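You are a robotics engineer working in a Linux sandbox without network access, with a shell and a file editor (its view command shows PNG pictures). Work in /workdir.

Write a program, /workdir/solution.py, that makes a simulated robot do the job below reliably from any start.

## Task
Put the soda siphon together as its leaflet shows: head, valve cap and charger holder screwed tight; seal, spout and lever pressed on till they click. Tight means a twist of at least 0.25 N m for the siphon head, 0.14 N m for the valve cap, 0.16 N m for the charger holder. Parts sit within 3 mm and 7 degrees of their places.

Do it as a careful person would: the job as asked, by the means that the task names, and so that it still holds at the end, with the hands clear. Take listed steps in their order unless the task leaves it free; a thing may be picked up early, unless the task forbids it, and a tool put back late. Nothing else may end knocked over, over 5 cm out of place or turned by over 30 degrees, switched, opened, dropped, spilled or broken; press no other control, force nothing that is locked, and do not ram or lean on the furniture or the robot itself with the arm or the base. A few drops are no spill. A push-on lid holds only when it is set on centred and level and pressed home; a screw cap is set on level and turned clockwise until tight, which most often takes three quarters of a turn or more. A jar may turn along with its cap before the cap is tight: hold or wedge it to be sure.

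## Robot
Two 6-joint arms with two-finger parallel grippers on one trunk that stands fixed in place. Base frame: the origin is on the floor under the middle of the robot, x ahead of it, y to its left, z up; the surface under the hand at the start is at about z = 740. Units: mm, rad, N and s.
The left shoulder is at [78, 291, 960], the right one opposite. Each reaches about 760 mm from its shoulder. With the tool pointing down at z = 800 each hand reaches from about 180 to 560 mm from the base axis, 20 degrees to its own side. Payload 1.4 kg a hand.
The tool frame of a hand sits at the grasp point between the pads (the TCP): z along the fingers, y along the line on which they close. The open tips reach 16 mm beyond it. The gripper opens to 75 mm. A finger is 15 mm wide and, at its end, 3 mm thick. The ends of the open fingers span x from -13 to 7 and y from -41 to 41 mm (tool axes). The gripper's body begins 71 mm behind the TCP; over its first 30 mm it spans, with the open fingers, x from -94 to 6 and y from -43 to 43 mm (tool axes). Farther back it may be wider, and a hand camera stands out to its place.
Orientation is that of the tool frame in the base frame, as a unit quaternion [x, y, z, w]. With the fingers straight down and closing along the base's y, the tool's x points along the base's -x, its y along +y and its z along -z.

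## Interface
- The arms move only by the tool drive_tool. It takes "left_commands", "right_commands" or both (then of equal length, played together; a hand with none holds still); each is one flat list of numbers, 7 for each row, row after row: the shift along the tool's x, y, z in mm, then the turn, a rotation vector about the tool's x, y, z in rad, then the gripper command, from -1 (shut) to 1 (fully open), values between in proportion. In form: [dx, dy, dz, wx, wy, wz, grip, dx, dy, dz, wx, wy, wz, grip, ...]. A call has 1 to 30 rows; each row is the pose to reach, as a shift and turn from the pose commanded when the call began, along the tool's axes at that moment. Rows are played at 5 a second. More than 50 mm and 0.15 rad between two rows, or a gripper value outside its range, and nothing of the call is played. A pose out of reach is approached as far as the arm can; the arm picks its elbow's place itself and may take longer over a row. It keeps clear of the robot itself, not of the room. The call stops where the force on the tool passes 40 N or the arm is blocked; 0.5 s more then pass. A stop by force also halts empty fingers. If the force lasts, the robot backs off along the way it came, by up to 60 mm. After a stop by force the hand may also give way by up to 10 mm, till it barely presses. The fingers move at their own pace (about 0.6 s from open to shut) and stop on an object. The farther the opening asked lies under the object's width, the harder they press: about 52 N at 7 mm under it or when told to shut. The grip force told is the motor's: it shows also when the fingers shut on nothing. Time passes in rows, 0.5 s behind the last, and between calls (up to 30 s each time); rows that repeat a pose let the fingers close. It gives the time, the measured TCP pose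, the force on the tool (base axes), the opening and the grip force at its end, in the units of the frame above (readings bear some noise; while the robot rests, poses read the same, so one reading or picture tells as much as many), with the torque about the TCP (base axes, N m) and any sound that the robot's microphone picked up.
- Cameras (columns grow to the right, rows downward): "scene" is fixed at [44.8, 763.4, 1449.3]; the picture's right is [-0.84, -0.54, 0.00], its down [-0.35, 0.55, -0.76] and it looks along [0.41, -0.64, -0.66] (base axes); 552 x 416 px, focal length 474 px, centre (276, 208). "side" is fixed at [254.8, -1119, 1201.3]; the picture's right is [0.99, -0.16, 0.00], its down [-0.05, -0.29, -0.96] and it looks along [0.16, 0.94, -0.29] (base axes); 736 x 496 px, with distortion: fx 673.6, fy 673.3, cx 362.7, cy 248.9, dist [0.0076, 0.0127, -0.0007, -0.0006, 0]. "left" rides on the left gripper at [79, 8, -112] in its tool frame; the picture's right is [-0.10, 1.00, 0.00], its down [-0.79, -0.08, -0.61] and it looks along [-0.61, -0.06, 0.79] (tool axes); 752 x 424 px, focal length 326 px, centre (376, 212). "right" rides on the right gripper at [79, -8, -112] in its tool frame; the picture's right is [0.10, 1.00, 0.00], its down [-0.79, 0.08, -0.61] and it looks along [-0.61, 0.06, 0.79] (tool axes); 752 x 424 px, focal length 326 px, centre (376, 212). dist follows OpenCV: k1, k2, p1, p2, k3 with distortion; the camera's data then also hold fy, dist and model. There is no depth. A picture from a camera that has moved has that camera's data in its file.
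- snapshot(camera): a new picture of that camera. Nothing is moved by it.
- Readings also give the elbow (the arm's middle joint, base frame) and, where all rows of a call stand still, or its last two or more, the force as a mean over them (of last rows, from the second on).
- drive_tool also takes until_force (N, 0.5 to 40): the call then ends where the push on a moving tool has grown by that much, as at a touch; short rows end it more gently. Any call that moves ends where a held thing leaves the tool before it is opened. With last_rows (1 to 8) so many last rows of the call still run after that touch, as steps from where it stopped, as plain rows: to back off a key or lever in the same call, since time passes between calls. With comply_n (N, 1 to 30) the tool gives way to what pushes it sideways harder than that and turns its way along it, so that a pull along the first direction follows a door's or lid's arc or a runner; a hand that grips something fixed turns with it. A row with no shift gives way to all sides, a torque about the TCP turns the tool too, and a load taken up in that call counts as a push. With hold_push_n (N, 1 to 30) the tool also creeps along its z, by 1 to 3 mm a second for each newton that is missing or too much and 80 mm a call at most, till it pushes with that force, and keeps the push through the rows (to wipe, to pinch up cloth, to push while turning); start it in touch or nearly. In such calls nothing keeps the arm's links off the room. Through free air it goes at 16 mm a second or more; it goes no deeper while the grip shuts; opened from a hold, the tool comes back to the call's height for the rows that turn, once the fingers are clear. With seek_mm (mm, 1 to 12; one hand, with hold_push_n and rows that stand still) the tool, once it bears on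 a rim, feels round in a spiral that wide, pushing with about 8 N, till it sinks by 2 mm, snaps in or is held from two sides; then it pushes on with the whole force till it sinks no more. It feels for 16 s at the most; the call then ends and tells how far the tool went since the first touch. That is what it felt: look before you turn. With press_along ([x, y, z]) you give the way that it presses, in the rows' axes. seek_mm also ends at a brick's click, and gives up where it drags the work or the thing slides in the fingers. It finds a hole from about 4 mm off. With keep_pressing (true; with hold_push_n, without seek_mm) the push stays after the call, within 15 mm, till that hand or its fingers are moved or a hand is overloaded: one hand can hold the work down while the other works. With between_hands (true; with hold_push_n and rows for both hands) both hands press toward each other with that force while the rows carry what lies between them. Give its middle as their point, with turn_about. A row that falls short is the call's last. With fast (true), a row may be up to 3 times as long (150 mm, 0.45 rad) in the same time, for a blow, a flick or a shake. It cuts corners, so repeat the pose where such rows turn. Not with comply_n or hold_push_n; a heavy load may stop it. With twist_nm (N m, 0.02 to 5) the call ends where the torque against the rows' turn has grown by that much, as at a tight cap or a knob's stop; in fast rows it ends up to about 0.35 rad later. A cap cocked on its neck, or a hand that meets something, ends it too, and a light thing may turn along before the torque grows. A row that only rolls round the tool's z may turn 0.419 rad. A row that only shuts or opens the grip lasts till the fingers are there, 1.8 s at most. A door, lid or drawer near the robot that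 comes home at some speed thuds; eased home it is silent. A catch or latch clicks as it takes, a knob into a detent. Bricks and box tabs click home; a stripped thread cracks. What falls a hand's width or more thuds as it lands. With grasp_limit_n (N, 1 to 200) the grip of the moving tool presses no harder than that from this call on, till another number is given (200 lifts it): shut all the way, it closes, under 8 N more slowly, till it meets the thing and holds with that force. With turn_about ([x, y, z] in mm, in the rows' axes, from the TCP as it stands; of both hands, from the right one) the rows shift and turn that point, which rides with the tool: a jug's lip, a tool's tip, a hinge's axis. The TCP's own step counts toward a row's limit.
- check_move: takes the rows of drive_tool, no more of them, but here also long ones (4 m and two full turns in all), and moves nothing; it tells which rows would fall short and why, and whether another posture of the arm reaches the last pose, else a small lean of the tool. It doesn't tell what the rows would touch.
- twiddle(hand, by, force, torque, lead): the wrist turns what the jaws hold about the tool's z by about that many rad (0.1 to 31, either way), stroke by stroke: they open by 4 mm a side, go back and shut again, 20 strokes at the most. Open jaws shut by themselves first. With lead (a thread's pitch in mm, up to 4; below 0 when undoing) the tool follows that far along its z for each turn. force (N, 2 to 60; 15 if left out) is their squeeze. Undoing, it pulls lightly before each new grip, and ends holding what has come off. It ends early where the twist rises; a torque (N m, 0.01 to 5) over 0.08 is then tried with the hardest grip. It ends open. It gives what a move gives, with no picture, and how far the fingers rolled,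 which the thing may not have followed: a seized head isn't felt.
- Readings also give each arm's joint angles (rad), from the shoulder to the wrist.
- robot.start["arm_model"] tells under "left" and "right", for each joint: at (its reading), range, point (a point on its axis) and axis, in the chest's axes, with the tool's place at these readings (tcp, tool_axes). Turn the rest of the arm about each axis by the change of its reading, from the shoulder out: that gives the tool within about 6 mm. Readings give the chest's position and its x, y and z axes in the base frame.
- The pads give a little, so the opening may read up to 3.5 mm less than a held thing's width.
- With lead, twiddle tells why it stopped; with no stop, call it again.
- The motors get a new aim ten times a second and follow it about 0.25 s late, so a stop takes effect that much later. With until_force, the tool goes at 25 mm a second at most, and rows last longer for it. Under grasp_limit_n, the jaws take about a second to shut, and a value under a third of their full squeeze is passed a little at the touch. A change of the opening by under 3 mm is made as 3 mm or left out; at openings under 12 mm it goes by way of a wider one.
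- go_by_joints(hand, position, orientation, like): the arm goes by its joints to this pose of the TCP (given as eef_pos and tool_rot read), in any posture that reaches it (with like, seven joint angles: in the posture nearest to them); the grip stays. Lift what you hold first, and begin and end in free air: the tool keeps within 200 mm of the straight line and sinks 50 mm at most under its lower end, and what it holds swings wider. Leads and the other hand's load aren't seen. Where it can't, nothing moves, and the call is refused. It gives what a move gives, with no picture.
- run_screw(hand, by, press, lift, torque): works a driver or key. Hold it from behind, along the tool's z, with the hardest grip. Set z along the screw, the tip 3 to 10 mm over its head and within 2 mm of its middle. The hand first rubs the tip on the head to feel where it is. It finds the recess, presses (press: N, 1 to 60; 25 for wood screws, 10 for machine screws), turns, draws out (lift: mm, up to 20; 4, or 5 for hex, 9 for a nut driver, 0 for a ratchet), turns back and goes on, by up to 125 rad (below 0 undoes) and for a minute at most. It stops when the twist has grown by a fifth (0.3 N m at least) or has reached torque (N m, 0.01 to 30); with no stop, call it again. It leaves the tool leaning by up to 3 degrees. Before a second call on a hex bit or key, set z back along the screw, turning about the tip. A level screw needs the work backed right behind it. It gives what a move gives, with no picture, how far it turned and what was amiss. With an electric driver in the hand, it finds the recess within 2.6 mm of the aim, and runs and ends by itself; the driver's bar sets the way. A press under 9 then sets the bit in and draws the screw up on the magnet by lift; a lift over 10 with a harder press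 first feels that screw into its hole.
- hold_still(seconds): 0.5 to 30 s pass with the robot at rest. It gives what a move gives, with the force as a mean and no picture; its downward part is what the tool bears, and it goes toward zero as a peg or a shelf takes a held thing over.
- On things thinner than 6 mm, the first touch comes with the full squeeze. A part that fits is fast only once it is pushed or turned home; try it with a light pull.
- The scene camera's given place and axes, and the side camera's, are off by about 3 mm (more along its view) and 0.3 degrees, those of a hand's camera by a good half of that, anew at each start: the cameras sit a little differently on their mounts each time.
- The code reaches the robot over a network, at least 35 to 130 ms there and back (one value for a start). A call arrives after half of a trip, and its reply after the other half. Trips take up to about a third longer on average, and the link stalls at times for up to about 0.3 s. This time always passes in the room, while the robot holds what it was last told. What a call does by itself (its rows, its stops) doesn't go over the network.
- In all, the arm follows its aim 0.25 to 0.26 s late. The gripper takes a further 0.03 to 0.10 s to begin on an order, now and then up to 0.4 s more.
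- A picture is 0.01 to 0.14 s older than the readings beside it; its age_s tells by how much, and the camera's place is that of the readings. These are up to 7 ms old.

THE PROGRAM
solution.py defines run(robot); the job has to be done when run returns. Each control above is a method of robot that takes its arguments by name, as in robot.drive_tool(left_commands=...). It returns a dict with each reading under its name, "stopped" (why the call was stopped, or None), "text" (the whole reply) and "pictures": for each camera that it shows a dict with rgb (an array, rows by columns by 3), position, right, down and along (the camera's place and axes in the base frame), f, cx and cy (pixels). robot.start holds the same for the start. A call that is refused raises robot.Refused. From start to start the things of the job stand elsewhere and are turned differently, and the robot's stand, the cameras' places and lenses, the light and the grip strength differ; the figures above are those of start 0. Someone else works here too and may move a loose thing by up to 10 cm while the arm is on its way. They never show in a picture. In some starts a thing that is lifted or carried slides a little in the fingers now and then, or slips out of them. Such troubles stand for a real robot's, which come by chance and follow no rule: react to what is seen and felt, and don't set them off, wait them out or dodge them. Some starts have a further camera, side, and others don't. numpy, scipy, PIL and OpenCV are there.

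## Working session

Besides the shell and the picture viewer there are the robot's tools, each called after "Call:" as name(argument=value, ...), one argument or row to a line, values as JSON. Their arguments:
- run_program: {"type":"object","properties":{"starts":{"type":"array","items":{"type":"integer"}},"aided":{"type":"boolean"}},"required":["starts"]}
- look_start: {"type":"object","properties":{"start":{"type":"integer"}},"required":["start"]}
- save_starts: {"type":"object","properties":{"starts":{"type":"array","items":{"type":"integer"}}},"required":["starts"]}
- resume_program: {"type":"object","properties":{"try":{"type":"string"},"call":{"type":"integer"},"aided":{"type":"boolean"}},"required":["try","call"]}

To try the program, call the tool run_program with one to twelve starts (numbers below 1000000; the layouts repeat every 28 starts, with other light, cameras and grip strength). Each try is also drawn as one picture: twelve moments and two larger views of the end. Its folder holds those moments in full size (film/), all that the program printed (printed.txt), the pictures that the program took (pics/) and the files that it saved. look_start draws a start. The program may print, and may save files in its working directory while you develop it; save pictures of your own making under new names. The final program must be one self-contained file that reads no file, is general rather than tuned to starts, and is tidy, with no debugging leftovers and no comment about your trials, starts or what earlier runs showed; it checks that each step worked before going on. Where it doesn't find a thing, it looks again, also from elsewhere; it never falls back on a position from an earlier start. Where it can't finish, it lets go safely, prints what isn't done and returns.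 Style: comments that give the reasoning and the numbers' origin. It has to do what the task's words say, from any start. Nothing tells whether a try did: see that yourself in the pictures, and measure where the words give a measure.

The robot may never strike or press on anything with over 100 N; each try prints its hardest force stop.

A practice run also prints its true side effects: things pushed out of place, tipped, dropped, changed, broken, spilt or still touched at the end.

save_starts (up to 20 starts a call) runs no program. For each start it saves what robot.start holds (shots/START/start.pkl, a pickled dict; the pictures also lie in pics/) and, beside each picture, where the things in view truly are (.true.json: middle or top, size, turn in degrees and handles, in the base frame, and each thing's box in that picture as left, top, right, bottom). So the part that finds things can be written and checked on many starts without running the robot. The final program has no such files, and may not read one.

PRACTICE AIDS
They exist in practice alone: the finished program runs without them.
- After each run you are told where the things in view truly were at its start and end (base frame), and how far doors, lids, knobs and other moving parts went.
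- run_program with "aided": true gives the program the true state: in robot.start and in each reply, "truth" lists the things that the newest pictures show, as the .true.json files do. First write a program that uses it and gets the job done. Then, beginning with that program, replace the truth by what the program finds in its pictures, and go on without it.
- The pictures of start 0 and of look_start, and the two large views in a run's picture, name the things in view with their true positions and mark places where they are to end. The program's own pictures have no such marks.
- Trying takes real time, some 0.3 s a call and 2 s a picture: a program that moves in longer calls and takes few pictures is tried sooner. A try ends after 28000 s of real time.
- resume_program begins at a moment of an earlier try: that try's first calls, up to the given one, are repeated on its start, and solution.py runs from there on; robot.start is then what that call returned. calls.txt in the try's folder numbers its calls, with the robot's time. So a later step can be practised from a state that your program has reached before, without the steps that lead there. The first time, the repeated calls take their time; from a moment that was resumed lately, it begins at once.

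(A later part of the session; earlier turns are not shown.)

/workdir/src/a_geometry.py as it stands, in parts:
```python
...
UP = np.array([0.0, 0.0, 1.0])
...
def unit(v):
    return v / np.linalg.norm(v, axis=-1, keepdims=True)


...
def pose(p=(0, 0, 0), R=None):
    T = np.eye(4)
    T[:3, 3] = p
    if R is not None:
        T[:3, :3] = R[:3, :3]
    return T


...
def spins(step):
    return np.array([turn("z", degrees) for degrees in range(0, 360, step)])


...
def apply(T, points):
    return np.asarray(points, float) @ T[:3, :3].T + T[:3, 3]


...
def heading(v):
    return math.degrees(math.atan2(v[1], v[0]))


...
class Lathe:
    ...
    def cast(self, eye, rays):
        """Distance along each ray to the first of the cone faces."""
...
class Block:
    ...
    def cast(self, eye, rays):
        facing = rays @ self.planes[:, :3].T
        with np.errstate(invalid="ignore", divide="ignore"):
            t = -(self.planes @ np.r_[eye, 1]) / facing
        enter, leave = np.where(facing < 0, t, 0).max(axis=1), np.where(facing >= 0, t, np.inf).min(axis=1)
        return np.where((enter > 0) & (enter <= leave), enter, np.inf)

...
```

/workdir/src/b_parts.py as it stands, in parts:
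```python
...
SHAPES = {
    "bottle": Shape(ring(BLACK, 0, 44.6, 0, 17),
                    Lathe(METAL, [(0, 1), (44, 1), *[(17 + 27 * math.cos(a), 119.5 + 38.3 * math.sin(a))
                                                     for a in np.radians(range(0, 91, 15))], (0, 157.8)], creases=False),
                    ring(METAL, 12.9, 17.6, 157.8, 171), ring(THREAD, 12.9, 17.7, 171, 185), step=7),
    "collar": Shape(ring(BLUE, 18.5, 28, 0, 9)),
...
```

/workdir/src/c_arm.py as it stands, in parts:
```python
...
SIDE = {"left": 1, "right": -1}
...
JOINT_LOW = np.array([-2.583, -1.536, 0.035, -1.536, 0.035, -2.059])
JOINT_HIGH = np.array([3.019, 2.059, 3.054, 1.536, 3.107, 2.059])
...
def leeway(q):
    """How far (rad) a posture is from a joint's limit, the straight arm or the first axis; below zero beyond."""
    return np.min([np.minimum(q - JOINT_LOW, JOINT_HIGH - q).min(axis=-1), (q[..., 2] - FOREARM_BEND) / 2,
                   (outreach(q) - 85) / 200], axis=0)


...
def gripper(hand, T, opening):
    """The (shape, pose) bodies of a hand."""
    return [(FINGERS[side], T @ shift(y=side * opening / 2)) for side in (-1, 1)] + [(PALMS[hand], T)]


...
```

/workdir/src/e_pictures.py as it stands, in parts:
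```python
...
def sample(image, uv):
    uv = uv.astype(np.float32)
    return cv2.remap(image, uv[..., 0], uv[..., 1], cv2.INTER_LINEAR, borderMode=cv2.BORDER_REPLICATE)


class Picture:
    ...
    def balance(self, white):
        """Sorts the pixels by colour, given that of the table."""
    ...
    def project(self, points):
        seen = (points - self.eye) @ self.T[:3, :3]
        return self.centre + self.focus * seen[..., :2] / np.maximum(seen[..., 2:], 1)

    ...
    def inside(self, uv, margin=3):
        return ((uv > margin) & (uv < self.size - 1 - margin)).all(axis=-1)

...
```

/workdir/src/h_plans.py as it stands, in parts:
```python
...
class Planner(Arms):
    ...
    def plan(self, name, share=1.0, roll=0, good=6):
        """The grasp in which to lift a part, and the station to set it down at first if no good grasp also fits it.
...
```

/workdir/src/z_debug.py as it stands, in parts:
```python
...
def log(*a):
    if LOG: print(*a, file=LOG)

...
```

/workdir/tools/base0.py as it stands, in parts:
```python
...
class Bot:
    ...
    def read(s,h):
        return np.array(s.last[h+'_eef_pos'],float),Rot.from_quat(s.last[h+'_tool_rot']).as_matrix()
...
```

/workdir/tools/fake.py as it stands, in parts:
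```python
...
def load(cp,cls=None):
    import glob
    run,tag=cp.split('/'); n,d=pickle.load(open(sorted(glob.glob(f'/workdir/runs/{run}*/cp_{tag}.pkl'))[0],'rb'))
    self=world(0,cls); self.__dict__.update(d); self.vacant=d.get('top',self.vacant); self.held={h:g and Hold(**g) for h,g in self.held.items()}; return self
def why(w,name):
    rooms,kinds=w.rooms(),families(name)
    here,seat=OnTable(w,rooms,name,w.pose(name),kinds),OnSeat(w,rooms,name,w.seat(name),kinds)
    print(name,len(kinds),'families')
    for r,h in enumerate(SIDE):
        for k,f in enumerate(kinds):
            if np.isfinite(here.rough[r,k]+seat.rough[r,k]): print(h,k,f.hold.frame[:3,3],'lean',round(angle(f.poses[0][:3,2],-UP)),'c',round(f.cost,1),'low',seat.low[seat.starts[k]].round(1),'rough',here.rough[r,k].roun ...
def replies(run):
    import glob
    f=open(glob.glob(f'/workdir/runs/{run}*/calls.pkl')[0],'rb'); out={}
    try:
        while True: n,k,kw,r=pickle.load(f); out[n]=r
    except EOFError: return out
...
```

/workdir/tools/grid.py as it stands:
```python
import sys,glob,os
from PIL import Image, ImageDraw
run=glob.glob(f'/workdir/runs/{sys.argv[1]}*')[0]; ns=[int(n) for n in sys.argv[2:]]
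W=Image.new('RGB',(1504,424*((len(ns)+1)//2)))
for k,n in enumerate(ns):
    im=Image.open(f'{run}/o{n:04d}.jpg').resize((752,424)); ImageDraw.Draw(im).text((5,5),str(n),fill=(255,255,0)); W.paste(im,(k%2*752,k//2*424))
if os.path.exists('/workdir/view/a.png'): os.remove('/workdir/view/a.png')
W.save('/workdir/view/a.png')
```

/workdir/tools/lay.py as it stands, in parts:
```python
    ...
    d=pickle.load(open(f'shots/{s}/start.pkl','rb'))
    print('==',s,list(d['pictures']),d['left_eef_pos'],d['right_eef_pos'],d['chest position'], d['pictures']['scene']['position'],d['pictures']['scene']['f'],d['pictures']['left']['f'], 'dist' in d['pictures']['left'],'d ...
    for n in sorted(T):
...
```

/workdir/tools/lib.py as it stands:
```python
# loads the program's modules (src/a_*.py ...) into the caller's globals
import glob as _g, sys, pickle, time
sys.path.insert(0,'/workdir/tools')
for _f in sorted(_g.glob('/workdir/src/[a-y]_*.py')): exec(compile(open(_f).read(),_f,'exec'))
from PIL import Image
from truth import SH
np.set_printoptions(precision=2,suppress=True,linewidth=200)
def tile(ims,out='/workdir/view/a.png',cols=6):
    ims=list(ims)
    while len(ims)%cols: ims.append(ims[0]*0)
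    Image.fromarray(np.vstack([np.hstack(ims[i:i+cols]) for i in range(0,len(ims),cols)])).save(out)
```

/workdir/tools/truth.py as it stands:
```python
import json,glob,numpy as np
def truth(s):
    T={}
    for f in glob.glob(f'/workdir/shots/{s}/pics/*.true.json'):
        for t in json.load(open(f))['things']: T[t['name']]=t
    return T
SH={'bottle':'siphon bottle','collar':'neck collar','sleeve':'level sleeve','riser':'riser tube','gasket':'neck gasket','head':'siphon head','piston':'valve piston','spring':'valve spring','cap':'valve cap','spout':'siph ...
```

```bash
cd /workdir; grep -nE '^(>>|!!)' runs/051_start2969/log.txt | awk '/mount spout/{p=1} p' | sed -E 's/ +/ /g' | cut -c1-110 | awk '{printf "%s | ", $0} END{print ""}' | cut -c1-5000
```

```text
986:>> mount spout | 987:>> orient spout | 988:>> pick spout | 1002:>> set_down spout | 1013:>> pick spout | 1029:>> set_down spout | 1040:>> pick spout | 1053:>> carry spout | 1058:>> watch left 24.592679618651005 | 1063:>> insert spout | 1067:!! insert the left arm can't reach where it should | 1068:!! mount the left arm can't reach where it should | 1069:>> back_off | 1074:>> recover | 1076:>> mount spout | 1077:>> carry spout | 1078:>> set_down spout | 1090:!! carry the spout can't be fitted as it was held | 1091:!! mount the spout can't be fitted as it was held | 1092:>> back_off | 1095:>> recover | 1097:>> mount spout | 1098:>> orient spout | 1099:>> pick spout | 1111:>> set_down spout | 1122:>> pick spout | 1135:>> carry spout | 1136:>> set_down spout | 1147:!! carry the spout can't be fitted as it was held | 1148:!! mount the spout can't be fitted as it was held | 1149:>> back_off | 1152:>> recover | 1153:>> seek bottle | 1154:>> inspect bottle | 1165:>> mount spout | 1166:>> orient spout | 1167:>> pick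 spout | 1181:>> set_down spout | 1192:>> pick spout | 1206:>> set_down spout | 1215:>> pick spout | 1230:>> carry spout | 1236:>> watch left 26.268236893050585 | 1239:>> insert spout | 1278:>> watch left 20.629779905937312 True | 1284:!! insert the left arm can't reach where it should | 1285:!! mount the left arm can't reach where it should | 1286:>> back_off | 1291:>> recover | 1293:>> mount spout | 1294:>> carry spout | 1295:>> set_down spout | 1307:!! carry the spout can't be fitted as it was held | 1308:!! mount the spout can't be fitted as it was held | 1309:>> back_off | 1312:>> recover | 1314:>> mount spout | 1315:>> orient spout | 1316:>> pick spout | 1328:>> carry spout | 1334:>> watch left 25.484803990977753 | 1339:>> insert spout | 1379:>> watch left 21.3683189511803 True | 1432:>> watch left 21.178376634220854 True | 1474:>> release spout | 1477:>> sits spout | 1483:>> press spout | 1490:>> watch right 25 | 1501:>> straighten spout right | 1507:>> push right | 1520:>> mount seal | 1521:>> orient seal | 1522:>> pick seal | 1538:>> carry seal | 1542:>> watch right 21.581748841025387 | 1545:>> insert seal | 1563:>> release seal | 1566:>> sits seal | 1572:>> press seal | 1578:>> watch left 25 | 1588:>> push left | 1603:>> mount charger | 1604:>> orient charger | 1605:>> pick charger | 1620:>> carry charger | 1623:>> watch right 24.250521680663496 | 1627:>> insert charger | 1648:>> release charger | 1651:>> sits charger | 1657:>> mount holder | 1658:>> orient holder | 1659:>> pick holder | 1675:>> set_down holder | 1684:>> pick holder | 1697:>> carry holder | 1702:>> watch right 78.47267933991725 | 1705:>> insert holder | 1741:>> release holder | 1744:>> sits holder | 1750:>> screw holder | 1888:>> tighten left 0.49 30 | 1916:>> tighten left 0.49 30 | 1943:>> tighten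 left 0.49 30 | 1965:>> tighten left 0.49 30 | 1985:>> mount lever | 1986:>> orient lever | 1987:>> pick lever | 2003:>> carry lever | 2010:>> watch right 28.831292703480244 | 2015:>> insert lever | 2030:!! insert the right arm can't reach where it should | 2031:!! mount the right arm can't reach where it should | 2032:>> back_off | 2036:!! back_off the right arm can't reach where it should | 2037:>> back_off | 2039:!! back_off the right arm can't reach where it should | 2040:>> back_off | 2042:!! back_off the right arm can't reach where it should | 2043:>> back_off | 2045:!! back_off the right arm can't reach where it should | 2046:>> back_off | 2048:!! back_off the right arm can't reach where it should | 2049:>> back_off | 2051:!! back_off the right arm can't reach where it should | 2052:>> back_off | 2054:!! back_off the right arm can't reach where it should | 2055:>> back_off | 2057:!! back_off the right arm can't reach where it should | 2058:>> back_off | 2060:!! back_off the right arm can't reach where it should | 2061:>> back_off | 2063:!! back_off the right arm can't reach where it should | 2064:>> back_off | 2066:!! back_off the right arm can't reach where it should | 2067:>> back_off | 2069:!! back_off the right arm can't reach where it should | 2070:>> back_off | 2072:!! back_off the right arm can't reach where it should | 2073:>> back_off | 2075:!! back_off the right arm can't reach where it should | 2076:>> back_off | 2078:!! back_off the right arm can't reach where it should | 2079:>> back_off | 2081:!! back_off the right arm can't reach where it should | 2082:>> back_off | 2084:!! back_off the right arm can't reach where it should | 2085:>> back_off | 2087:!! back_off the right arm can't reach where it should | 2088:>> back_off | 2090:!! back_off the right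 arm can't reach where it should | 
```

```bash
cd /workdir; cat src/z_debug.py; cat tools/fake.py; cat tools/t_seen.py; cat src/c_arm.py | sed -n 1,149p
```

```text
# ======================= development harness (not part of the final program) =======================
import pickle, time, base64, zlib, traceback
from PIL import Image
np.set_printoptions(precision=2, suppress=True, linewidth=220)
TRUE = {'bottle':'siphon bottle','collar':'neck collar','sleeve':'level sleeve','riser':'riser tube','gasket':'neck gasket','head':'siphon head','piston':'valve piston','spring':'valve spring','cap':'valve cap','spout':'siphon spout','seal':'inlet seal','charger':'gas charger','holder':'charger holder','lever':'siphon lever'}
LOG = open('log.txt', 'w', buffering=1) if 'OFFLINE' not in globals() else None
CALLS = LOG and open('calls.pkl', 'wb')
def log(*a):
    if LOG: print(*a, file=LOG)

class Spy:
    def __init__(s, robot, n=0): s.r, s.n, s.start, s.Refused, s.truth = robot, n, robot.start, robot.Refused, {}
    def __getattr__(s, k):
        f = getattr(s.r, k)
        def call(**kw):
            s.n += 1; r = f(**kw)
            if r.get('time_s', 0) > 6000: raise SystemError('time cap')
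            for t in r.get('truth') or []: s.truth[t['name']] = t
            if k != 'snapshot' and 'time_s' in r:
                h = kw.get('hand') or ('left' if 'left_commands' in kw else 'right'); c = kw.get(h + '_commands', [])
                pickle.dump((s.n, k, kw, {a: b for a, b in r.items() if a not in ('pictures', 'truth')}), CALLS); CALLS.flush()
                extra = [l for l in r['text'].split('\n') if l and not l.startswith(('left_', 'right_', 'time_s', 'chest', 'left joints allow', 'right joints allow'))]
                log(f"  #{s.n} {r['time_s']:.1f} {k[:5]} {h[0]} n{len(c)//7}", np.array(c[-7:]), {a: b for a, b in kw.items() if 'commands' not in a} or '', '->', r[h + '_eef_pos'], 'F', r[h + '_ft_force'], 'M', r[h + '_ft_torque'], 'w', r[h + '_gripper_width'], r[h + '_gripper_force'], extra or '')
            return r
        return call

_see = Sight.see
def see(self, picture, names, others=True):
    before = {n: (self.pose(n), self.spread(n, self.recall(picture))) for n in self.things()}; T0 = picture.T
    seen = _see(self, picture, names, others)
    if LOG and others:
        n = getattr(picture, 'n', self.robot.n); self.recall(picture); im = cv2.resize(picture.rgb, None, fx=2, fy=2, interpolation=cv2.INTER_CUBIC)
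        for name in self.things():
            o = Outline(picture, SHAPES[name], self.pose(name), self.bodies(name))
            for u in o.uv * 2 + 0.5: cv2.circle(im, (int(u[0] * 16), int(u[1] * 16)), 8, {True: (0, 255, 0), False: (255, 0, 255), None: (0, 200, 255)}[seen.get(name)], -1, cv2.LINE_AA, 4)
        Image.fromarray(picture.rgb).save(f'r{n:04d}.png'); Image.fromarray(im[::-1, ::-1]).save(f'o{n:04d}.jpg', quality=85)
        held = [m for m in self.things() if self.parent[m] in SIDE]
        log(f'  #{n} look {picture.hand[0]}', 'seen', ' '.join(m.upper() if m in names else m[:3] for m in seen if seen[m]), '| MISSED' * (not all(seen.values())), *[m.upper() if m in names else m[:3] for m in seen if not seen[m]],
            *[f'| {m} rel {offs(self, m)} sd {np.sqrt(np.diag(self.spread(m, SEATS[m].parent))) * (1, 1, 1, 57, 57, 57)}' for m in held if m in SEATS])
        pickle.dump((picture.hand, picture.T, {m: self.pose(m) for m in self.things()}, {h: (self.pose(h), self.opening[h]) for h in SIDE}, seen, T0, before, np.median(self.whites[picture.hand], axis=0)), open(f'o{n:04d}.pkl', 'wb'))
    return seen
Sight.see = see
_snap = Arms.snap
def snap(self, hand):
    p = _snap(self, hand); p.n = self.robot.n; return p
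Arms.snap = snap

def offs(self, m):
    D = inv(pose(self.seat(m)[:3, 3])) @ self.pose(m)
    return np.r_[D[:3, 3], np.degrees(D[:2, 2])]

def tr(self, *names):
    return {n: (t['centre'], t['foot_top_z'], t['tilt'], t['yaw']) for n in names if (t := self.robot.truth.get(TRUE[n]))}

def checkpoint(self, tag):
    d = {k: v for k, v in self.__dict__.items() if k not in ('robot', 'last', 'album', 'latest', 'chance')}
    d['held'] = {h: g and g.__dict__ for h, g in self.held.items()}
    pickle.dump((self.robot.n, d), open(f'cp_{tag}.pkl', 'wb')); log('CHECKPOINT', tag, self.robot.n)

def start(robot, cls):
    if 'RESUME' in globals():
        n, d = pickle.loads(zlib.decompress(base64.b64decode(RESUME[min(RESUME, key=lambda t: abs(t - robot.start['time_s']))]))); self = cls(Spy(robot, n)); self.__dict__.update(d); self.take(robot.start)
        self.held = {h: g and Hold(**g) for h, g in self.held.items()}
        return self
    return cls(Spy(robot))

def brief(f):
    def run(robot):
        try: f(robot)
        except Exception as e:
            log(traceback.format_exc()); print('EXC', repr(e), [f'{x.name}:{x.lineno}' for x in traceback.extract_tb(e.__traceback__)][-4:])
    return run

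_lower = Fitter.lower
def lower(self, name, goal, aside):
    o = offs(self, name); ok = _lower(self, name, goal, aside); log('PECK', name, ok, 'aim', np.array(aside)[:2], 'from', o, 'to', offs(self, name)); return ok
Fitter.lower = lower

def traced(cls, name, tag=False):
    f = getattr(cls, name)
    def g(self, *a, **k):
        if tag and LOG: checkpoint(self, f'{self.robot.n}_{name}_{a[0] if a else ""}')
        log('>>', name, *[x for x in a if isinstance(x, (str, int, float, np.integer))]); t = time.time()
        try: r = f(self, *a, **k)
        except Trouble as e: log('!!', name, e); raise
        if name in ('tighten', 'push', 'sits'): log('<<', name, r, self.clicked)
        if name in ('release', 'screw', 'press'): log('<<', name, a[0], offs(self, a[0]).round(1), 'yaw', round(heading((inv(self.seat(a[0])) @ self.pose(a[0]))[:3, 0]), 1), tr(self, a[0], 'head'))
        return r
    setattr(cls, name, g)
for _n in 'draw_in watch survey inspect seek pick set_down carry sits turn_siphon tighten straighten push orient back_off recover release'.split(): traced(Job, _n)
for _n in 'mount insert screw press move_bottle'.split(): traced(Job, _n, True)
# a kinematic stand-in for planning tests: perfect arms, things where the truth says
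exec(open('/workdir/tools/lib.py').read())
from truth import truth
def world(s,cls=None):
    class F(cls or Job):
        def is_table(self,spot,r): return True
    self=F.__new__(F); Sight.__init__(self); self.grip=dict.fromkeys(SIDE,OPEN); self.floor=TABLE; self.held=dict.fromkeys(SIDE); self.album=[]; self.setbacks=0; self.chance=np.random.default_rng(0); self.clicked=False; self.seated=set(); self.presumed=set(); self.set_on=set(); self.done=[]; self.wound={}; self.strayed=set()
    for h in SIDE: T=aimed(h,*PARKED); self.note(h,T,joints(h,T))
    t=truth(s); self.vacant=PLACES[...,0]>200
    for m in list(SH)+['block','leaflet']:
        tt=t.get(SH.get(m,{'block':'draining block'}.get(m,m)))
        if not tt: continue
        x,y=tt['centre'][:2]; a=tt['yaw']; tilt=RESTS[m][0]
        if m=='leaflet': self.add(m,None,shift(x,y,TABLE)@turn('z',a+90)@shift(x=-67),np.zeros((6,6))); continue
        if m=='spout': tilt,a=-92,a+177
        if m=='lever': tilt=-90
        if m in('sleeve','charger') and tt['tilt']>45: tilt=RESTS[m][1]
        self.add(m,None,resting(m,tilt,x,y,a),np.zeros((6,6)))
    return self
def load(cp,cls=None):
    import glob
    run,tag=cp.split('/'); n,d=pickle.load(open(sorted(glob.glob(f'/workdir/runs/{run}*/cp_{tag}.pkl'))[0],'rb'))
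    self=world(0,cls); self.__dict__.update(d); self.vacant=d.get('top',self.vacant); self.held={h:g and Hold(**g) for h,g in self.held.items()}; return self
def why(w,name):
    rooms,kinds=w.rooms(),families(name)
    here,seat=OnTable(w,rooms,name,w.pose(name),kinds),OnSeat(w,rooms,name,w.seat(name),kinds)
    print(name,len(kinds),'families')
    for r,h in enumerate(SIDE):
        for k,f in enumerate(kinds):
            if np.isfinite(here.rough[r,k]+seat.rough[r,k]): print(h,k,f.hold.frame[:3,3],'lean',round(angle(f.poses[0][:3,2],-UP)),'c',round(f.cost,1),'low',seat.low[seat.starts[k]].round(1),'rough',here.rough[r,k].round(1),seat.rough[r,k].round(1),'best',round(here.best(h,k)[0],1),round(seat.best(h,k)[0],1))
def replies(run):
    import glob
    f=open(glob.glob(f'/workdir/runs/{run}*/calls.pkl')[0],'rb'); out={}
    try:
        while True: n,k,kw,r=pickle.load(f); out[n]=r
    except EOFError: return out
def picture(w,run,n):
    "the picture of call n, developed by the belief w"
    import glob
    d=glob.glob(f'/workdir/runs/{run}*')[0]; R=replies(run); w.take(R[max(k for k in R if k<n)]); hand=pickle.load(open(f'{d}/o{n:04d}.pkl','rb'))[0]
    return w.develop(hand,dict(rgb=np.array(Image.open(f'{d}/r{n:04d}.png').convert('RGB')),f=326.2,cx=376,cy=212))
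def draw(w,pic,names=None,k=1):
    w.recall(pic); im=cv2.resize(pic.rgb,None,fx=k,fy=k,interpolation=cv2.INTER_CUBIC)
    for m in names or w.things():
        for u in Outline(pic,SHAPES[m],w.pose(m),w.bodies(m)).uv*k+(k-1)/2: cv2.circle(im,(int(u[0]*16),int(u[1]*16)),10,(255,0,255),-1,cv2.LINE_AA,4)
    return im[::-1,::-1]
def verbose(w):
    m0=w.match
    def match(p,name,slack=0.):
        f,H=m0(p,name,slack); print('  match',p.hand,name,slack,'n',len(f.outline),'shown %.2f edges %.2f col %.2f off2 %.1f'%(f.outline.shown,f.edges,f.colour,f.off@f.off),f.good,gap(w.pose(name),f.T)*(1,1,1,57,57,57)); return f,H
    w.match=match
def staged(s,upto,spot=None):
    "layout s with the bottle moved and all parts before upto fitted"
    w=world(s); r=w.rooms(); k=families('bottle'); here=OnTable(w,r,'bottle',w.pose('bottle'),k)
    for spot in [spot] if spot else itertools.islice(w.free_spots('bottle'),4):
        if transfer(here,OnTable(w,r,'bottle',shift(*spot,TABLE),k)): w.local['bottle']=shift(*spot,TABLE); break
    for m in SEATS:
        if m==upto: break
        w.add(m,SEATS[m].parent,SEATS[m].T,np.zeros((6,6))); w.seated.add(m); w.done.append(m)
    return w
# edge score, tolerant edge score and fill of a part in looks that wanted it: as believed, and moved aside (false place)
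exec(open('/workdir/tools/fake.py').read())
import glob,re
def pic(run,n):
    d=pickle.load(open(f'{run}/o{n:04d}.pkl','rb')); p=Picture(dict(rgb=np.array(Image.open(f'{run}/r{n:04d}.png').convert('RGB')),f=326.2,cx=376,cy=212),d[1]); p.balance(d[7]); return p,d
def fill(f):
    p=f.picture; lo,hi=f.outline.uv.min(0),f.outline.uv.max(0); uv=np.mgrid[int(lo[0]):int(hi[0]):2,int(lo[1]):int(hi[1]):2].reshape(2,-1).T
    if not len(uv): return 0
    d=f.shape.cast(f.T,p.eye,p.rays(uv))[0]; ins=d<cast(f.others,p.eye,p.rays(uv))[0]; u,v=uv[ins].T
    return 1-p.bare[v,u].mean()
name=sys.argv[1]; R=[]
for run in sorted(sum([glob.glob(f'/workdir/runs/{r}*') for r in sys.argv[2:]],[])):
    on=False
    for l in open(run+'/log.txt'):
        if l.startswith('>> '): on=l.startswith('>> pick '+name)
        if 'grasp_limit' in l: on=False
        if on and ' look ' in l:
            n=int(l.split()[0][1:]); p,d=pic(run,n); T=d[2][name]
            others=[(SHAPES[m],d[2][m]) for m in d[2] if m!=name]+[b for h in SIDE for b in gripper(h,*d[3][h])]
            out=[]
            for off in ((0,0),(12,5),(-6,-14),(0,45)):
                S=shift(*off,0)@T; f=Fit(p,SHAPES[name],S,resting_spread(name,S,2,2)+np.diag(sigmas(.7,.3)**2),others)
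                if len(f.outline)<8: out.append((np.nan,)*4); continue
                uv=p.project(apply(f.T,f.outline.points)); way,found=p.find_edges(uv,f.outline.normals,2.5)
                out.append((f.edges,np.average(found*(np.abs(way)<1.8),weights=f.outline.weight),fill(f),f.apart()))
            R.append(out); 
            if d[4].get(name) is False or out[0][0]<.58: print(run[-13:],n,d[4].get(name),*[np.round(o,2) for o in out])
R=np.array(R); print(name,len(R),'true pct 5/50',np.nanpercentile(R[:,0],(5,50),axis=0).round(2).tolist(),'false pct 50/95/100',np.nanpercentile(R[:,1:].reshape(-1,4),(50,95,100),axis=0).round(2).tolist())


# ---------------------------------------------------------------------------
# The arms. Link lengths and joint ranges are those of robot.start["arm_model"].
# ---------------------------------------------------------------------------

SIDE = {"left": 1, "right": -1}
OTHER = {"left": "right", "right": "left"}
UPPER_ARM, FOREARM, FOREARM_BEND, WRIST = 264.0, math.hypot(245, 60), math.atan2(60, 245), 74.0
WRIST_TO_TCP = np.array([44.0, 0.0, 166.3])
JOINT_LOW = np.array([-2.583, -1.536, 0.035, -1.536, 0.035, -2.059])
JOINT_HIGH = np.array([3.019, 2.059, 3.054, 1.536, 3.107, 2.059])
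DOWN = np.diag([-1.0, 1.0, -1.0, 1.0])  # fingers straight down, camera on the robot's side
OPEN = 75.0


def shoulder(hand):
    return np.array([60.0, 300.0 * SIDE[hand], 960.0])


def chain(hand, q):
    """The tool's pose, and a point and the axis of each joint."""
    side = SIDE[hand]
    q1, q2, q3, q4, q5, q6 = np.degrees(q)
    one = pose(shoulder(hand)) @ turn("z", -side * q1)
    two = one @ shift(x=20) @ turn("y", q2)
    three = two @ shift(z=UPPER_ARM) @ turn("y", q3 - 90)
    four = three @ shift(245, 0, 60) @ turn("y", q4 - 90)
    five = four @ shift(z=-WRIST) @ turn("x", side * (q5 - 90))
    points = np.array([T[:3, 3] for T in (one, two, three, four, five, five)])
    axes = np.array([-side * UP, one[:3, 1], one[:3, 1], one[:3, 1], side * four[:3, 0], side * five[:3, 2]])
    return five @ turn("z", side * q6) @ DOWN @ pose(WRIST_TO_TCP), points, axes


def joints(hand, T):
    """The joint angles for a tool pose, or for an array of them. Out of reach, the elbow passes its limit."""
    side = SIDE[hand]
    x, y, z = np.moveaxis(T[..., :3, 3] - T[..., :3, :3] @ WRIST_TO_TCP - shoulder(hand), -1, 0)
    bearing = np.arctan2(y, x)
    c, s, M = np.cos(bearing), np.sin(bearing), np.moveaxis(T @ DOWN, (-2, -1), (0, 1))
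    ahead, across = c * M[0] + s * M[1], c * M[1] - s * M[0]
    pitch, lean = np.arctan2(ahead[2], M[2, 2]), np.arcsin(np.clip(-across[2], -1, 1))
    out, up = np.hypot(x, y) - 20 + WRIST * np.sin(pitch), z + WRIST * np.cos(pitch)
    cosine = (out ** 2 + up ** 2 - UPPER_ARM ** 2 - FOREARM ** 2) / (2 * UPPER_ARM * FOREARM)
    elbow = np.arccos(np.clip(cosine, -1, 1)) - 2 * np.maximum(cosine - 1, 0)
    q2 = np.arctan2(out, up) - np.arctan2(FOREARM * np.sin(elbow), UPPER_ARM + FOREARM * np.cos(elbow))
    q3 = elbow + FOREARM_BEND
    return np.stack([-side * bearing, q2, q3, pitch - q2 - q3 + np.pi, np.pi / 2 + side * lean,
                     side * np.arctan2(across[0], across[1])], axis=-1)


def outreach(q):
    """How far the wrist is from the first joint's axis, near which the arm would have to swing round."""
    _, q2, q3, q4, _, _ = np.moveaxis(q, -1, 0)
    return 20 + UPPER_ARM * np.sin(q2) + FOREARM * np.sin(q2 + q3 - FOREARM_BEND) + WRIST * np.sin(q2 + q3 + q4)


def leeway(q):
    """How far (rad) a posture is from a joint's limit, the straight arm or the first axis; below zero beyond."""
    return np.min([np.minimum(q - JOINT_LOW, JOINT_HIGH - q).min(axis=-1), (q[..., 2] - FOREARM_BEND) / 2,
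                   (outreach(q) - 85) / 200], axis=0)


# N m per rad by which each joint is commanded beyond where it stands, measured by pressing on the table.
# The two large joints are set lower than that, for what the links give besides.
STIFFNESS = np.array([400, 260, 220, 14, 12.5, 9])


def leading(hand, T, force):
    """The pose to command so that the fingertips, held at T, push with a force."""
    if not force.any():
        return T
    q = joints(hand, T)
    _, points, axes = chain(hand, q)
    return chain(hand, q + np.cross(axes, apply(T, (0, 0, 12)) - points) @ force / 1000 / STIFFNESS)[0]


# One sigma of each joint's offset (rad), and of the shoulder's place (mm) and tilt (rad).
OFFSETS, SHOULDER_ERROR = np.array([0.01, 0.012, 0.02, 0.03, 0.03, 0.03]), np.array([7, 2, 2, 0.003, 0.01, 0.003])
# The joints give under the gripper's weight by about so many rad for each 100 mm of its lever, give or take half.
SAG, SAG_TERMS = np.array([0, 0.0025, 0.003, 0.012, 0.012, 0.012]), slice(30, 36)


def error_terms(hand, q):
    """The ways in which the tool may truly lie off its reading: twists about the base origin, one sigma each.

    The sizes come from comparing pictures with readings in many postures: every joint has an offset
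    of 1 to 2 degrees and a smaller share that grows with its angle, the wrist sags under the
    gripper, and the shoulder may sit up to a centimetre off.
    """
    T, points, axes = chain(hand, q)
    spins = np.hstack([np.cross(points, axes), axes])
    swung = q - (0, 0.5, 1.5, 0.8, 1.57, 0)
    weight = np.cross(apply(T, (-30, 0, -100)) - points, -UP) / 100
    sag = (weight * axes).sum(axis=1)
    factors = [OFFSETS, 0.008 * np.sin(swung), 0.008 * (1 - np.cos(swung)), 0.002 * np.sin(2 * swung),
               sag * SAG / 2]
    terms = [spins * f[:, None] for f in factors]
    terms.insert(1, adjoint(pose(shoulder(hand))).T * SHOULDER_ERROR[:, None])
    terms.append(adjoint(T).T * np.array([1, 1, 1, 0.002, 0.002, 0.002])[:, None])
    return np.vstack(terms).T


def camera_mount(hand):
    """Where the hand's camera sits in the tool frame, from the task."""
    s = SIDE[hand]
    right, along = unit(np.array([-0.0965 * s, 0.9953, 0.0008 * s])), unit(np.array([-0.6096, -0.0598 * s, 0.7905]))
    down = unit(np.cross(along, right))
    return pose((79.3, 8 * s, -112.2), np.c_[np.cross(down, along), down, along])


# A finger's sections as (z, x of its back, thickness), measured in pictures; its front lies at x = 6.
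FINGER_SECTIONS = [(16, -3.4, 1.9), (8.8, -11.7, 3.8), (-12.3, -26.6, 7.5), (-38, -43.9, 18.3), (-54, -64, 25),
                   (-71, -94, 25)]


def finger_blocks(side):
    def section(z, back, thick):
        return [(6, 0, z), (6, side * thick, z), (back, 0, z), (back, side * min(thick, 3), z)]
    return [Block(ROBOT, section(*a) + section(*b)) for a, b in zip(FINGER_SECTIONS, FINGER_SECTIONS[1:])]


def palm_solids(hand):
    """The gripper's body, its motors, and the camera on its stalk, as the other hand's camera shows them."""
    return [box(ROBOT, (-100, 8), (-48, 48), (-92, -68)), ring(ROBOT, 0, 31, -200, -92, (-44, 0, 0)),
            box(ROBOT, (-14, 75), (-12, 12), (-130, -120)),
            Block(ROBOT, apply(camera_mount(hand), box(ROBOT, (-15, 15), (-15, 15), (-28, -1)).corners))]


FINGERS = {side: Shape(*finger_blocks(side), step=3) for side in (-1, 1)}
FINGERTIPS = {side: Shape(*finger_blocks(side)[:3]) for side in (-1, 1)}
PALMS = {hand: Shape(*palm_solids(hand), step=10) for hand in SIDE}

# The plate that carries the arms, the mast and the shoulders, as check_move feels them.
TRUNK = Shape(box(ROBOT, (-20, 150), (-460, 460), (780, 848)), box(ROBOT, (-20, 45), (-70, 70), (848, 1400)),
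              *[ring(ROBOT, 0, 50, 848, 1000, shoulder(hand) * (1, 1, 0)) for hand in SIDE], step=14)
TRUNK_TREE = cKDTree(TRUNK.skin)


def gripper(hand, T, opening):
    """The (shape, pose) bodies of a hand."""
    return [(FINGERS[side], T @ shift(y=side * opening / 2)) for side in (-1, 1)] + [(PALMS[hand], T)]


def limbs(hand, q):
    """Middles and radii of balls that cover the forearm, the wrist and the motor that stands out from it."""
    _, points, axes = chain(hand, q)
    return (np.vstack([np.linspace(points[2], points[3], 7), points[4] + np.outer((0, 40, 75), SIDE[hand] * axes[4])]),
            np.r_[np.linspace(75, 42, 7), 40, 42, 44])
```

```bash
cd /workdir; export OPENBLAS_NUM_THREADS=1; cat > tools/t_spring.py <<'E'
# shares of grey in the tower's bore and on its rim, in the looks of 'sits spring' (spring in) and 'sits piston' (empty)
exec(open('/workdir/tools/fake.py').read())
import glob,re
def pic(run,n):
    d=pickle.load(open(f'{run}/o{n:04d}.pkl','rb')); p=Picture(dict(rgb=np.array(Image.open(f'{run}/r{n:04d}.png').convert('RGB')),f=326.2,cx=376,cy=212),d[1]); p.balance(d[7]); return p,d
def shares(p,d):
    out=[]
    others=[(SHAPES[m],d[2][m]) for m in d[2] if m!='spring']+[b for h in SIDE for b in gripper(h,*d[3][h])]
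    for radii,height in (((3.5,4.5,5.3),61.3),((8,9,10),62)):
        points=apply(d[2]['head'],np.vstack([r*spins(10)[:,:3,0] for r in radii])+height*UP)
        uv,rays=p.project(points),unit(points-p.eye)
        free=cast(others,p.eye,rays)[0]>np.linalg.norm(points-p.eye,axis=1)-1.5
        red,_,blue=(sample(p.smooth,uv[None])[0]/p.white).T
        g=((blue>0.08)&(blue>0.45*red))[free&p.inside(uv)&(rays[:,2]<-0.42)]
        out.append((int(g.sum()),len(g)))
    return out, -rays[:,2].mean()
for run in sorted(sum([glob.glob(f'/workdir/runs/{r}*') for r in sys.argv[1:]],[])):
    on=None; s=run[-13:]
    for l in open(run+'/log.txt'):
        if l.startswith('>> sits'): on=l.split()[2]; s+=' || '+on[0].upper()+':' if on in('spring','piston') else ''
        if l.startswith('<< sits'): on=None
        if on in('spring','piston') and ' look ' in l:
            n=int(l.split()[0][1:]); p,d=pic(run,n); o,e=shares(p,d); s+=f' {o[0][0]}/{o[0][1]}'
    print(s)
E
python tools/t_spring.py 048 049 051
```

```text
048_start2940 || P: 0/0 0/87 || S: 0/0 84/86
048_start2942 || P: 0/85 0/87 || S: 64/86 0/0
048_start2943 || P: 0/0 0/87 || S: 75/86 0/0
048_start2944 || P: 0/87 0/87 || S: 74/86 0/0
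048_start2945 || P: 0/87 0/87 || S: 87/87 0/0
048_start2946
048_start2947 || P: 0/87 0/0 || S: 82/87 0/0
048_start2948 || P: 53/100 1/88 || S: 94/103 0/0 93/103 0/0 75/87
048_start2949 || P: 0/87 0/0 || S: 68/87 0/0
048_start2950 || P: 0/87 0/87 || S: 87/87 0/0
049_start2941
049_start2954 || P: 0/87 0/87 || S: 0/0 0/0 0/0 0/0 83/88
049_start2955 || P: 0/87 0/87 || S: 70/86 0/0
049_start2956 || P: 0/108 0/0 || S: 84/87 86/87
049_start2963 || P: 0/86 0/88 || S: 83/86 0/0
049_start2964 || P: 0/87 0/87 || S: 87/87 0/0
049_start2965 || P: 4/87 0/0 || S: 87/87 59/87
049_start2966 || P: 0/88 0/86 || S: 72/86 0/0
049_start2967 || P: 0/0 0/86 || S: 87/87 0/0
049_start2971 || P: 0/0 0/0 || S: 86/86 0/0
051_start2968 || P: 0/0 0/86 || S: 0/0 87/87
051_start2969 || P: 0/88 0/0 || S: 87/87 0/0
051_start2973 || P: 0/87 0/86 || S: 87/87 0/0
051_start2974 || P: 0/87 0/0 || S: 88/108 0/0 84/108 0/0 47/87
051_start2976 || P: 0/108 0/0 || S: 89/99 64/88
051_start2979
051_start2982 || P: 0/86 0/0 || S: 0/0 0/0 0/0 0/0 33/86
051_start2983 || P: 0/87 0/87 || S: 0/0 0/0 0/0 0/0 0/88
051_start2985 || P: 0/87 0/87 || S: 78/85 0/0
051_start2999 || P: 0/0 0/0 || S: 79/86 0/0
```

```bash
cd /workdir; export OPENBLAS_NUM_THREADS=1; sed -n '2003,2045p' runs/051_start2969/log.txt | sed -E 's/ +/ /g; s/\[ /[/g; s/ drive//; s/ sd \[.*//' | cut -c1-200; ls runs/051_start2969 | grep cp_ | tail -30 | tr '\n' ' '
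```

```text
>> carry lever
 #1678 2939.1 r n14 [52.96 -12.69 -128.67 0.13 -0.05 1. -1. ] -> [342.5, -408.9, 905.7] F [-0.3, -0.6, -1.1] M [-0.01, -0.02, 0.05] w 6.1 58.7 
 #1679 2942.5 r n14 [34.56 -12.92 -127.83 0.09 -0.1 0.89 -1. ] -> [299.4, -429.8, 1030.6] F [0.2, 0.2, -3.0] M [-0.05, -0.01, -0.03] w 6.1 58.7 
 #1680 2947.2 r n21 [-12.69 242.35 -30.08 -0.33 -0.76 0.32 -1. ] -> [424.4, -222.9, 1061.1] F [3.3, 1.4, 1.4] M [-0.03, 0.14, 0.07] w 6.1 59.0 
 #1681 2951.8 r n20 [55.94 112.03 -184.93 -0.62 0.05 0.99 -1. ] -> [316.9, -51.7, 1156.0] F [2.4, 1.6, 0.9] M [-0.05, 0.08, 0.05] w 6.1 59.1 
 #1682 2953.3 r n5 [-4.44 -79.23 -1.11 0.01 0.01 0.01 -1. ] -> [315.5, -52.9, 1077.5] F [-0.9, -0.5, 1.6] M [-0.11, 0.03, 0.02] w 6.1 59.0 
 #1683 2954.7 r n4 [-3.23 -60.74 0.68 0. 0.01 0. -1. ] -> [314.6, -52.9, 1019.4] F [0.0, -0.4, 4.1] M [-0.05, 0.0, 0.0] w 6.1 58.7 
>> watch right 28.831292703480244
 #1684 2956.6 l n3 [0. 0. 0. 0. 0. 0. 1.] -> [296.1, 430.5, 1027.6] F [3.0, -0.1, 0.8] M [0.0, -0.02, 0.01] w 74.9 0.0 
 #1685 2960.4 l n16 [41.24 -203.54 5.48 0.5 -0.13 1.01 1. ] -> [367.7, 236.9, 1012.0] F [-0.3, 0.4, 1.5] M [0.02, 0.08, 0.03] w 74.9 0.1 
 #1686 2964.0 l n15 [-34.02 -173.43 55.89 0.45 -0.16 0.79 1. ] -> [320.9, 59.4, 1005.5] F [0.3, 0.6, 1.4] M [0.06, 0.05, 0.01] w 74.9 0.1 
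CHECKPOINT 1686_insert_lever 1686
>> insert lever
 #1687 look r seen hol LEVER | MISSED cap | lever rel [3.32 -3.69 30.31 -0.96 -1.56]
 #1688 look l seen col hol cap LEVER | MISSED HEAD | lever rel [-8.05 -13.56 30.71 -0.07 -1.71]
 #1687 look r seen LEVER | MISSED cap | lever rel [-4. -14.47 30.77 -1.02 -1.67]
 #1688 look l seen HEAD col hol cap LEVER | lever rel [-9.61 -13.48 30.71 -0.2 -1.82]
 #1689 2972.5 r n14 [15.36 -8.13 1.44 -0.01 -0.13 -0.03 -1. ] -> [315.4, -36.6, 1010.1] F [0.3, -2.6, 0.9] M [0.02, 0.0, 0.04] w 6.1 59.4 
 #1690 2973.9 r n4 [-0.83 -3.18 -0.05 -0.01 -0.01 0.02 -1. ] -> [315.2, -36.8, 1005.8] F [-1.3, -2.4, 2.3] M [-0.02, 0.02, 0.04] w 6.1 59.3 
 #1691 look r seen col cap LEVER | lever rel [2.17 -0.02 11.52 -0.59 1.35]
 #1692 look l seen HEAD col hol cap LEVER | lever rel [-1.93 0.52 12.35 1.44 0.35]
 #1693 2979.7 r n14 [0.36 1.83 -4.73 -0.03 -0.08 0.01 -1. ] -> [310.9, -35.8, 1004.0] F [2.0, -3.5, 9.8] M [-0.75, 0.27, 0.14] w 6.1 58.7 
 #1694 2980.6 r n2 [-0.03 -1.5 -0.15 0. 0. 0. -1. ] -> [311.1, -35.2, 1003.2] F [2.9, -2.1, 14.2] M [-1.08, 0.38, 0.14] w 6.1 58.9 
 #1695 2981.8 r n3 [-0.84 -1.46 -0.14 0. 0. 0. -1. ] -> [310.9, -34.9, 1001.7] F [2.8, -2.4, 16.6] M [-1.3, 0.44, 0.12] w 6.1 59.1 
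 #1696 2982.7 r n2 [-0.09 -1.5 -0.01 0. 0. 0. -1. ] -> [311.0, -34.5, 1000.9] F [3.8, -1.6, 18.2] M [-1.39, 0.41, 0.1] w 6.1 58.4 
PECK lever False aim [0. 0.] from [0.17 -0.04 12.02 -0.15 0.43] to [0.35 2.64 10.87 -0.37 -1.34]
 #1697 2984.1 r n4 [0.25 3.99 0.02 0. 0. 0. -1. ] -> [311.0, -34.9, 1002.5] F [3.6, -0.5, 10.0] M [-0.98, 0.36, 0.18] w 6.1 59.1 
!! insert the right arm can't reach where it should
!! mount the right arm can't reach where it should
>> back_off
 #1698 2988.0 l n16 [152.12 66.66 -153.67 -0.55 0.18 -0.98 1. ] -> [369.1, 279.0, 1008.7] F [-3.9, 0.0, -1.8] M [-0.04, -0.08, -0.06] w 74.9 0.1 
 #1699 2991.5 l n15 [100.82 115.64 -77.11 -0.41 0.11 -0.83 1. ] -> [295.0, 432.8, 1026.7] F [-2.9, -0.4, -1.6] M [-0.02, -0.06, -0.07] w 74.9 0.0 
 #1700 2992.7 r n3 [0. 0. 0. 0. 0. 0. -1.] -> [310.9, -34.9, 1002.7] F [3.3, -0.4, 11.2] M [-1.01, 0.35, 0.12] w 6.1 58.9 
!! back_off the right arm can't reach where it should
>> back_off
 #1701 2993.8 r n3 [0. 0. 0. 0. 0. 0. -1.] -> [310.9, -34.9, 1002.7] F [3.3, 0.0, 9.6] M [-1.0, 0.31, 0.11] w 6.1 59.0 
!! back_off the right arm can't reach where it should
>> back_off
 #1702 2995.0 r n3 [0. 0. 0. 0. 0. 0. -1.] -> [310.8, -34.9, 1002.7] F [4.0, -0.6, 9.9] M [-0.95, 0.3, 0.16] w 6.1 59.2 
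!! back_off the right arm can't reach where it should
>> back_off
 #1703 2996.2 r n3 [0. 0. 0. 0. 0. 0. -1.] -> [310.8, -34.9, 1002.7] F [3.5, -0.9, 9.6] M [-0.97, 0.32, 0.15] w 6.1 59.0 
!! back_off the right arm can't reach where it should
cp_1364_mount_holder.pkl cp_1404_insert_holder.pkl cp_1438_screw_holder.pkl cp_1662_mount_lever.pkl cp_1686_insert_lever.pkl cp_199_mount_sleeve.pkl cp_216_insert_sleeve.pkl cp_261_mount_riser.pkl cp_281_insert_riser.pkl cp_326_mount_gasket.pkl cp_340_mount_gasket.pkl cp_34_move_bottle_.pkl cp_354_insert_gasket.pkl cp_373_mount_head.pkl cp_390_insert_head.pkl cp_432_screw_head.pkl cp_55_mount_collar.pkl cp_563_mount_piston.pkl cp_579_insert_piston.pkl cp_603_mount_spring.pkl cp_621_insert_spring.pkl cp_64_mount_collar.pkl cp_660_mount_cap.pkl cp_680_insert_cap.pkl cp_701_screw_cap.pkl cp_824_mount_spout.pkl cp_891_insert_spout.pkl cp_898_mount_spout.pkl cp_911_mount_spout.pkl cp_963_mount_spout.pkl 
```

```bash
cd /workdir; export OPENBLAS_NUM_THREADS=1; cat > /tmp/a.py <<'E'
exec(open('/workdir/tools/fake.py').read())
R=replies('051_start2969')
for n in (1683,1689,1690,1693,1694,1696,1697):
    q=np.delete(R[n]['right_joint angles'],2); print(n,q.round(2),round(float(leeway(q)),3))
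for n in range(880,898):
    if n in R: q=np.delete(R[n]['left_joint angles'],2); print(n,q.round(2),round(float(leeway(q)),3),R[n]['left_eef_pos'],R[n]['left_ft_force'])
print(JOINT_LOW,JOINT_HIGH)
w=load('051_start2969/1662_mount_lever'); print(w.pose('bottle')[:3,3],heading(w.pose('head')[:3,0]),w.pose('lever')[:3,3])
why(w,'lever')
g,stop=w.plan('lever'); print(g.hand,g.cost,g.hold.width,stop and stop.T[:3,3])
E
python /tmp/a.py; python tools/grid.py 051_start2969 1687 1688 1691 1692
```

```text
1683 [ 1.15 -0.1   2.83 -1.13  2.71  1.68] 0.22
1689 [ 1.22  0.04  2.72 -1.09  2.9   1.68] 0.211
1690 [ 1.23  0.07  2.72 -1.13  2.92  1.69] 0.187
1693 [ 1.27  0.21  2.68 -1.4   3.04  1.53] 0.063
1694 [ 1.27  0.22  2.68 -1.4   3.04  1.54] 0.063
1696 [ 1.27  0.23  2.68 -1.4   3.05  1.57] 0.061
1697 [ 1.27  0.22  2.68 -1.4   3.05  1.56] 0.061
881 [ 0.52  0.53  2.16  0.5   1.63 -1.6 ] 0.464 [350.8, 194.3, 755.6] [-0.8, -0.5, 2.2]
882 [ 0.52  0.53  2.16  0.5   1.63 -1.6 ] 0.464 [351.2, 195.1, 755.4] [-0.9, 0.1, 2.8]
883 [ 0.52  0.47  2.14  0.58  1.63 -1.6 ] 0.462 [352.0, 194.6, 778.1] [0.2, 0.3, -2.4]
885 [ 0.53  0.22  1.88  1.09  1.63 -1.59] 0.447 [353.0, 189.0, 908.0] [1.4, -0.4, -1.8]
886 [ 0.75 -0.16  2.18  0.3   1.58 -0.7 ] 0.878 [357.6, 63.7, 981.7] [2.6, -3.6, 1.3]
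887 [ 0.93 -0.48  2.44 -0.38  1.54  0.02] 0.616 [286.0, -14.8, 1112.7] [0.5, 0.2, 2.0]
888 [ 0.93  0.06  2.72 -1.2   1.54  0.02] 0.332 [305.0, -40.5, 972.9] [-0.3, -0.8, 2.4]
889 [ 0.93  0.06  2.72 -1.2   1.54  0.02] 0.332 [305.0, -40.4, 972.8] [-0.6, -0.7, 1.7]
890 [ 0.93  0.06  2.72 -1.21  1.54  0.02] 0.33 [305.0, -40.3, 972.5] [-1.4, 0.3, 1.9]
891 [ 0.93  0.06  2.72 -1.21  1.54  0.02] 0.33 [305.0, -40.2, 972.5] [-0.6, 0.6, 2.2]
894 [ 0.93  0.18  2.76 -1.47  1.51 -0.01] 0.063 [302.5, -40.8, 974.1] [0.0, 0.6, 1.6]
895 [ 0.93  0.18  2.76 -1.47  1.51 -0.01] 0.063 [302.5, -40.8, 974.0] [-0.6, 0.8, 2.1]
896 [ 0.93  0.18  2.76 -1.47  1.51 -0.01] 0.063 [302.5, -40.8, 974.0] [-0.9, 0.1, 1.3]
897 [ 0.93  0.18  2.76 -1.47  1.51 -0.01] 0.063 [302.5, -40.8, 973.9] [-0.7, 0.5, 1.8]
[-2.58 -1.54  0.04 -1.54  0.04 -2.06] [3.02 2.06 3.05 1.54 3.11 2.06]
[318.16 -27.27 740.13] 0.8250734518607081 [ 362.3  -427.04  748.66]
lever 2930 families
right 1314 [ 0.  0. 20.] lean 80 c 0.6 low 3.0 rough 0.7 4.1 best inf inf
right 1343 [ 0.  0. 20.] lean 80 c 1.1 low 3.0 rough 0.7 3.7 best 1.5 inf
right 1394 [ 0.  0. 20.] lean 70 c 0.6 low 3.0 rough 1.4 1.3 best inf inf
right 1395 [ 0.  0. 20.] lean 70 c 0.6 low 3.0 rough 0.8 0.3 best inf inf
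right 1419 [ 0.  0. 20.] lean 70 c 1.1 low 3.0 rough 1.4 1.5 best inf inf
right 1420 [ 0.  0. 20.] lean 70 c 1.1 low 3.0 rough 0.8 0.3 best inf inf
right 1466 [ 0.  0. 20.] lean 60 c 0.6 low 3.0 rough 1.5 0.6 best inf inf
right 1467 [ 0.  0. 20.] lean 60 c 0.6 low 3.0 rough 0.9 0.2 best inf inf
right 1489 [ 0.  0. 20.] lean 60 c 1.1 low 3.0 rough 1.5 0.7 best inf inf
right 1490 [ 0.  0. 20.] lean 60 c 1.1 low 3.0 rough 0.9 0.2 best inf inf
right 1530 [ 0.  0. 20.] lean 50 c 0.6 low 3.0 rough 1.7 0.5 best inf inf
right 1531 [ 0.  0. 20.] lean 50 c 0.6 low 3.0 rough 1.1 0.2 best inf 2.3
right 1550 [ 0.  0. 20.] lean 50 c 1.1 low 3.0 rough 1.7 0.6 best inf inf
right 1551 [ 0.  0. 20.] lean 50 c 1.1 low 3.0 rough 1.1 0.2 best inf inf
right 1587 [ 0.  0. 20.] lean 40 c 0.6 low 3.0 rough 2.1 0.6 best inf 2.8
right 1588 [ 0.  0. 20.] lean 40 c 0.6 low 3.0 rough 2.2 0.3 best inf 2.4
right 1589 [ 0.  0. 20.] lean 40 c 0.6 low 3.0 rough 2.4 2.4 best inf inf
right 1605 [ 0.  0. 20.] lean 40 c 1.1 low 3.0 rough 2.1 0.7 best inf 2.9
right 1606 [ 0.  0. 20.] lean 40 c 1.1 low 3.0 rough 2.2 0.3 best inf 2.1
right 1607 [ 0.  0. 20.] lean 40 c 1.1 low 3.0 rough 2.5 2.3 best inf 4.4
right 1635 [ 0.  0. 20.] lean 30 c 0.6 low 3.0 rough 3.5 1.0 best inf inf
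right 1649 [ 0.  0. 20.] lean 30 c 1.1 low 3.0 rough 3.6 1.1 best inf 3.3
right 2807 [62.   0.  40.6] lean 90 c 1.0 low 3.0 rough 2.0 0.8 best inf 0.9
right 2808 [62.   0.  40.6] lean 90 c 1.6 low 3.0 rough 2.1 0.8 best inf 0.8
right 2809 [62.   0.  40.6] lean 90 c 2.1 low 3.0 rough 2.2 0.8 best inf 0.8
right 2810 [62.   0.  40.6] lean 90 c 1.0 low 3.0 rough 1.0 1.3 best inf 1.4
right 2811 [62.   0.  40.6] lean 90 c 1.6 low 3.0 rough 1.0 1.4 best inf 1.5
right 2812 [62.   0.  40.6] lean 90 c 2.1 low 3.0 rough 1.0 1.5 best inf 1.5
right 2837 [62.   0.  40.6] lean 90 c 1.0 low 3.0 rough 0.0 1.4 best 0.9 1.5
right 2838 [62.   0.  40.6] lean 90 c 1.0 low 3.0 rough 0.0 1.2 best 0.9 inf
right 2839 [62.   0.  40.6] lean 90 c 1.6 low 3.0 rough 0.0 1.4 best 0.9 1.6
right 2840 [62.   0.  40.6] lean 90 c 1.6 low 3.0 rough 0.0 1.3 best 0.9 inf
right 2841 [62.   0.  40.6] lean 90 c 2.1 low 3.0 rough 0.0 1.5 best 0.9 1.9
right 2842 [62.   0.  40.6] lean 90 c 2.1 low 3.0 rough 0.0 1.4 best 0.9 inf
right 2846 [62.   0.  40.6] lean 90 c 1.6 low 3.0 rough 0.0 0.8 best 0.9 inf
right 2848 [62.   0.  40.6] lean 90 c 2.1 low 3.0 rough 0.0 0.8 best 0.9 inf
right 2852 [62.   0.  40.6] lean 90 c 1.6 low 3.0 rough 0.1 1.0 best 1.0 inf
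right 2854 [62.   0.  40.6] lean 90 c 2.1 low 3.0 rough 0.1 1.0 best 1.0 inf
right 2858 [62.   0.  40.6] lean 90 c 1.6 low 3.0 rough 0.7 2.3 best 1.5 2.9
right 3.3503854498946484 6.4 None
```

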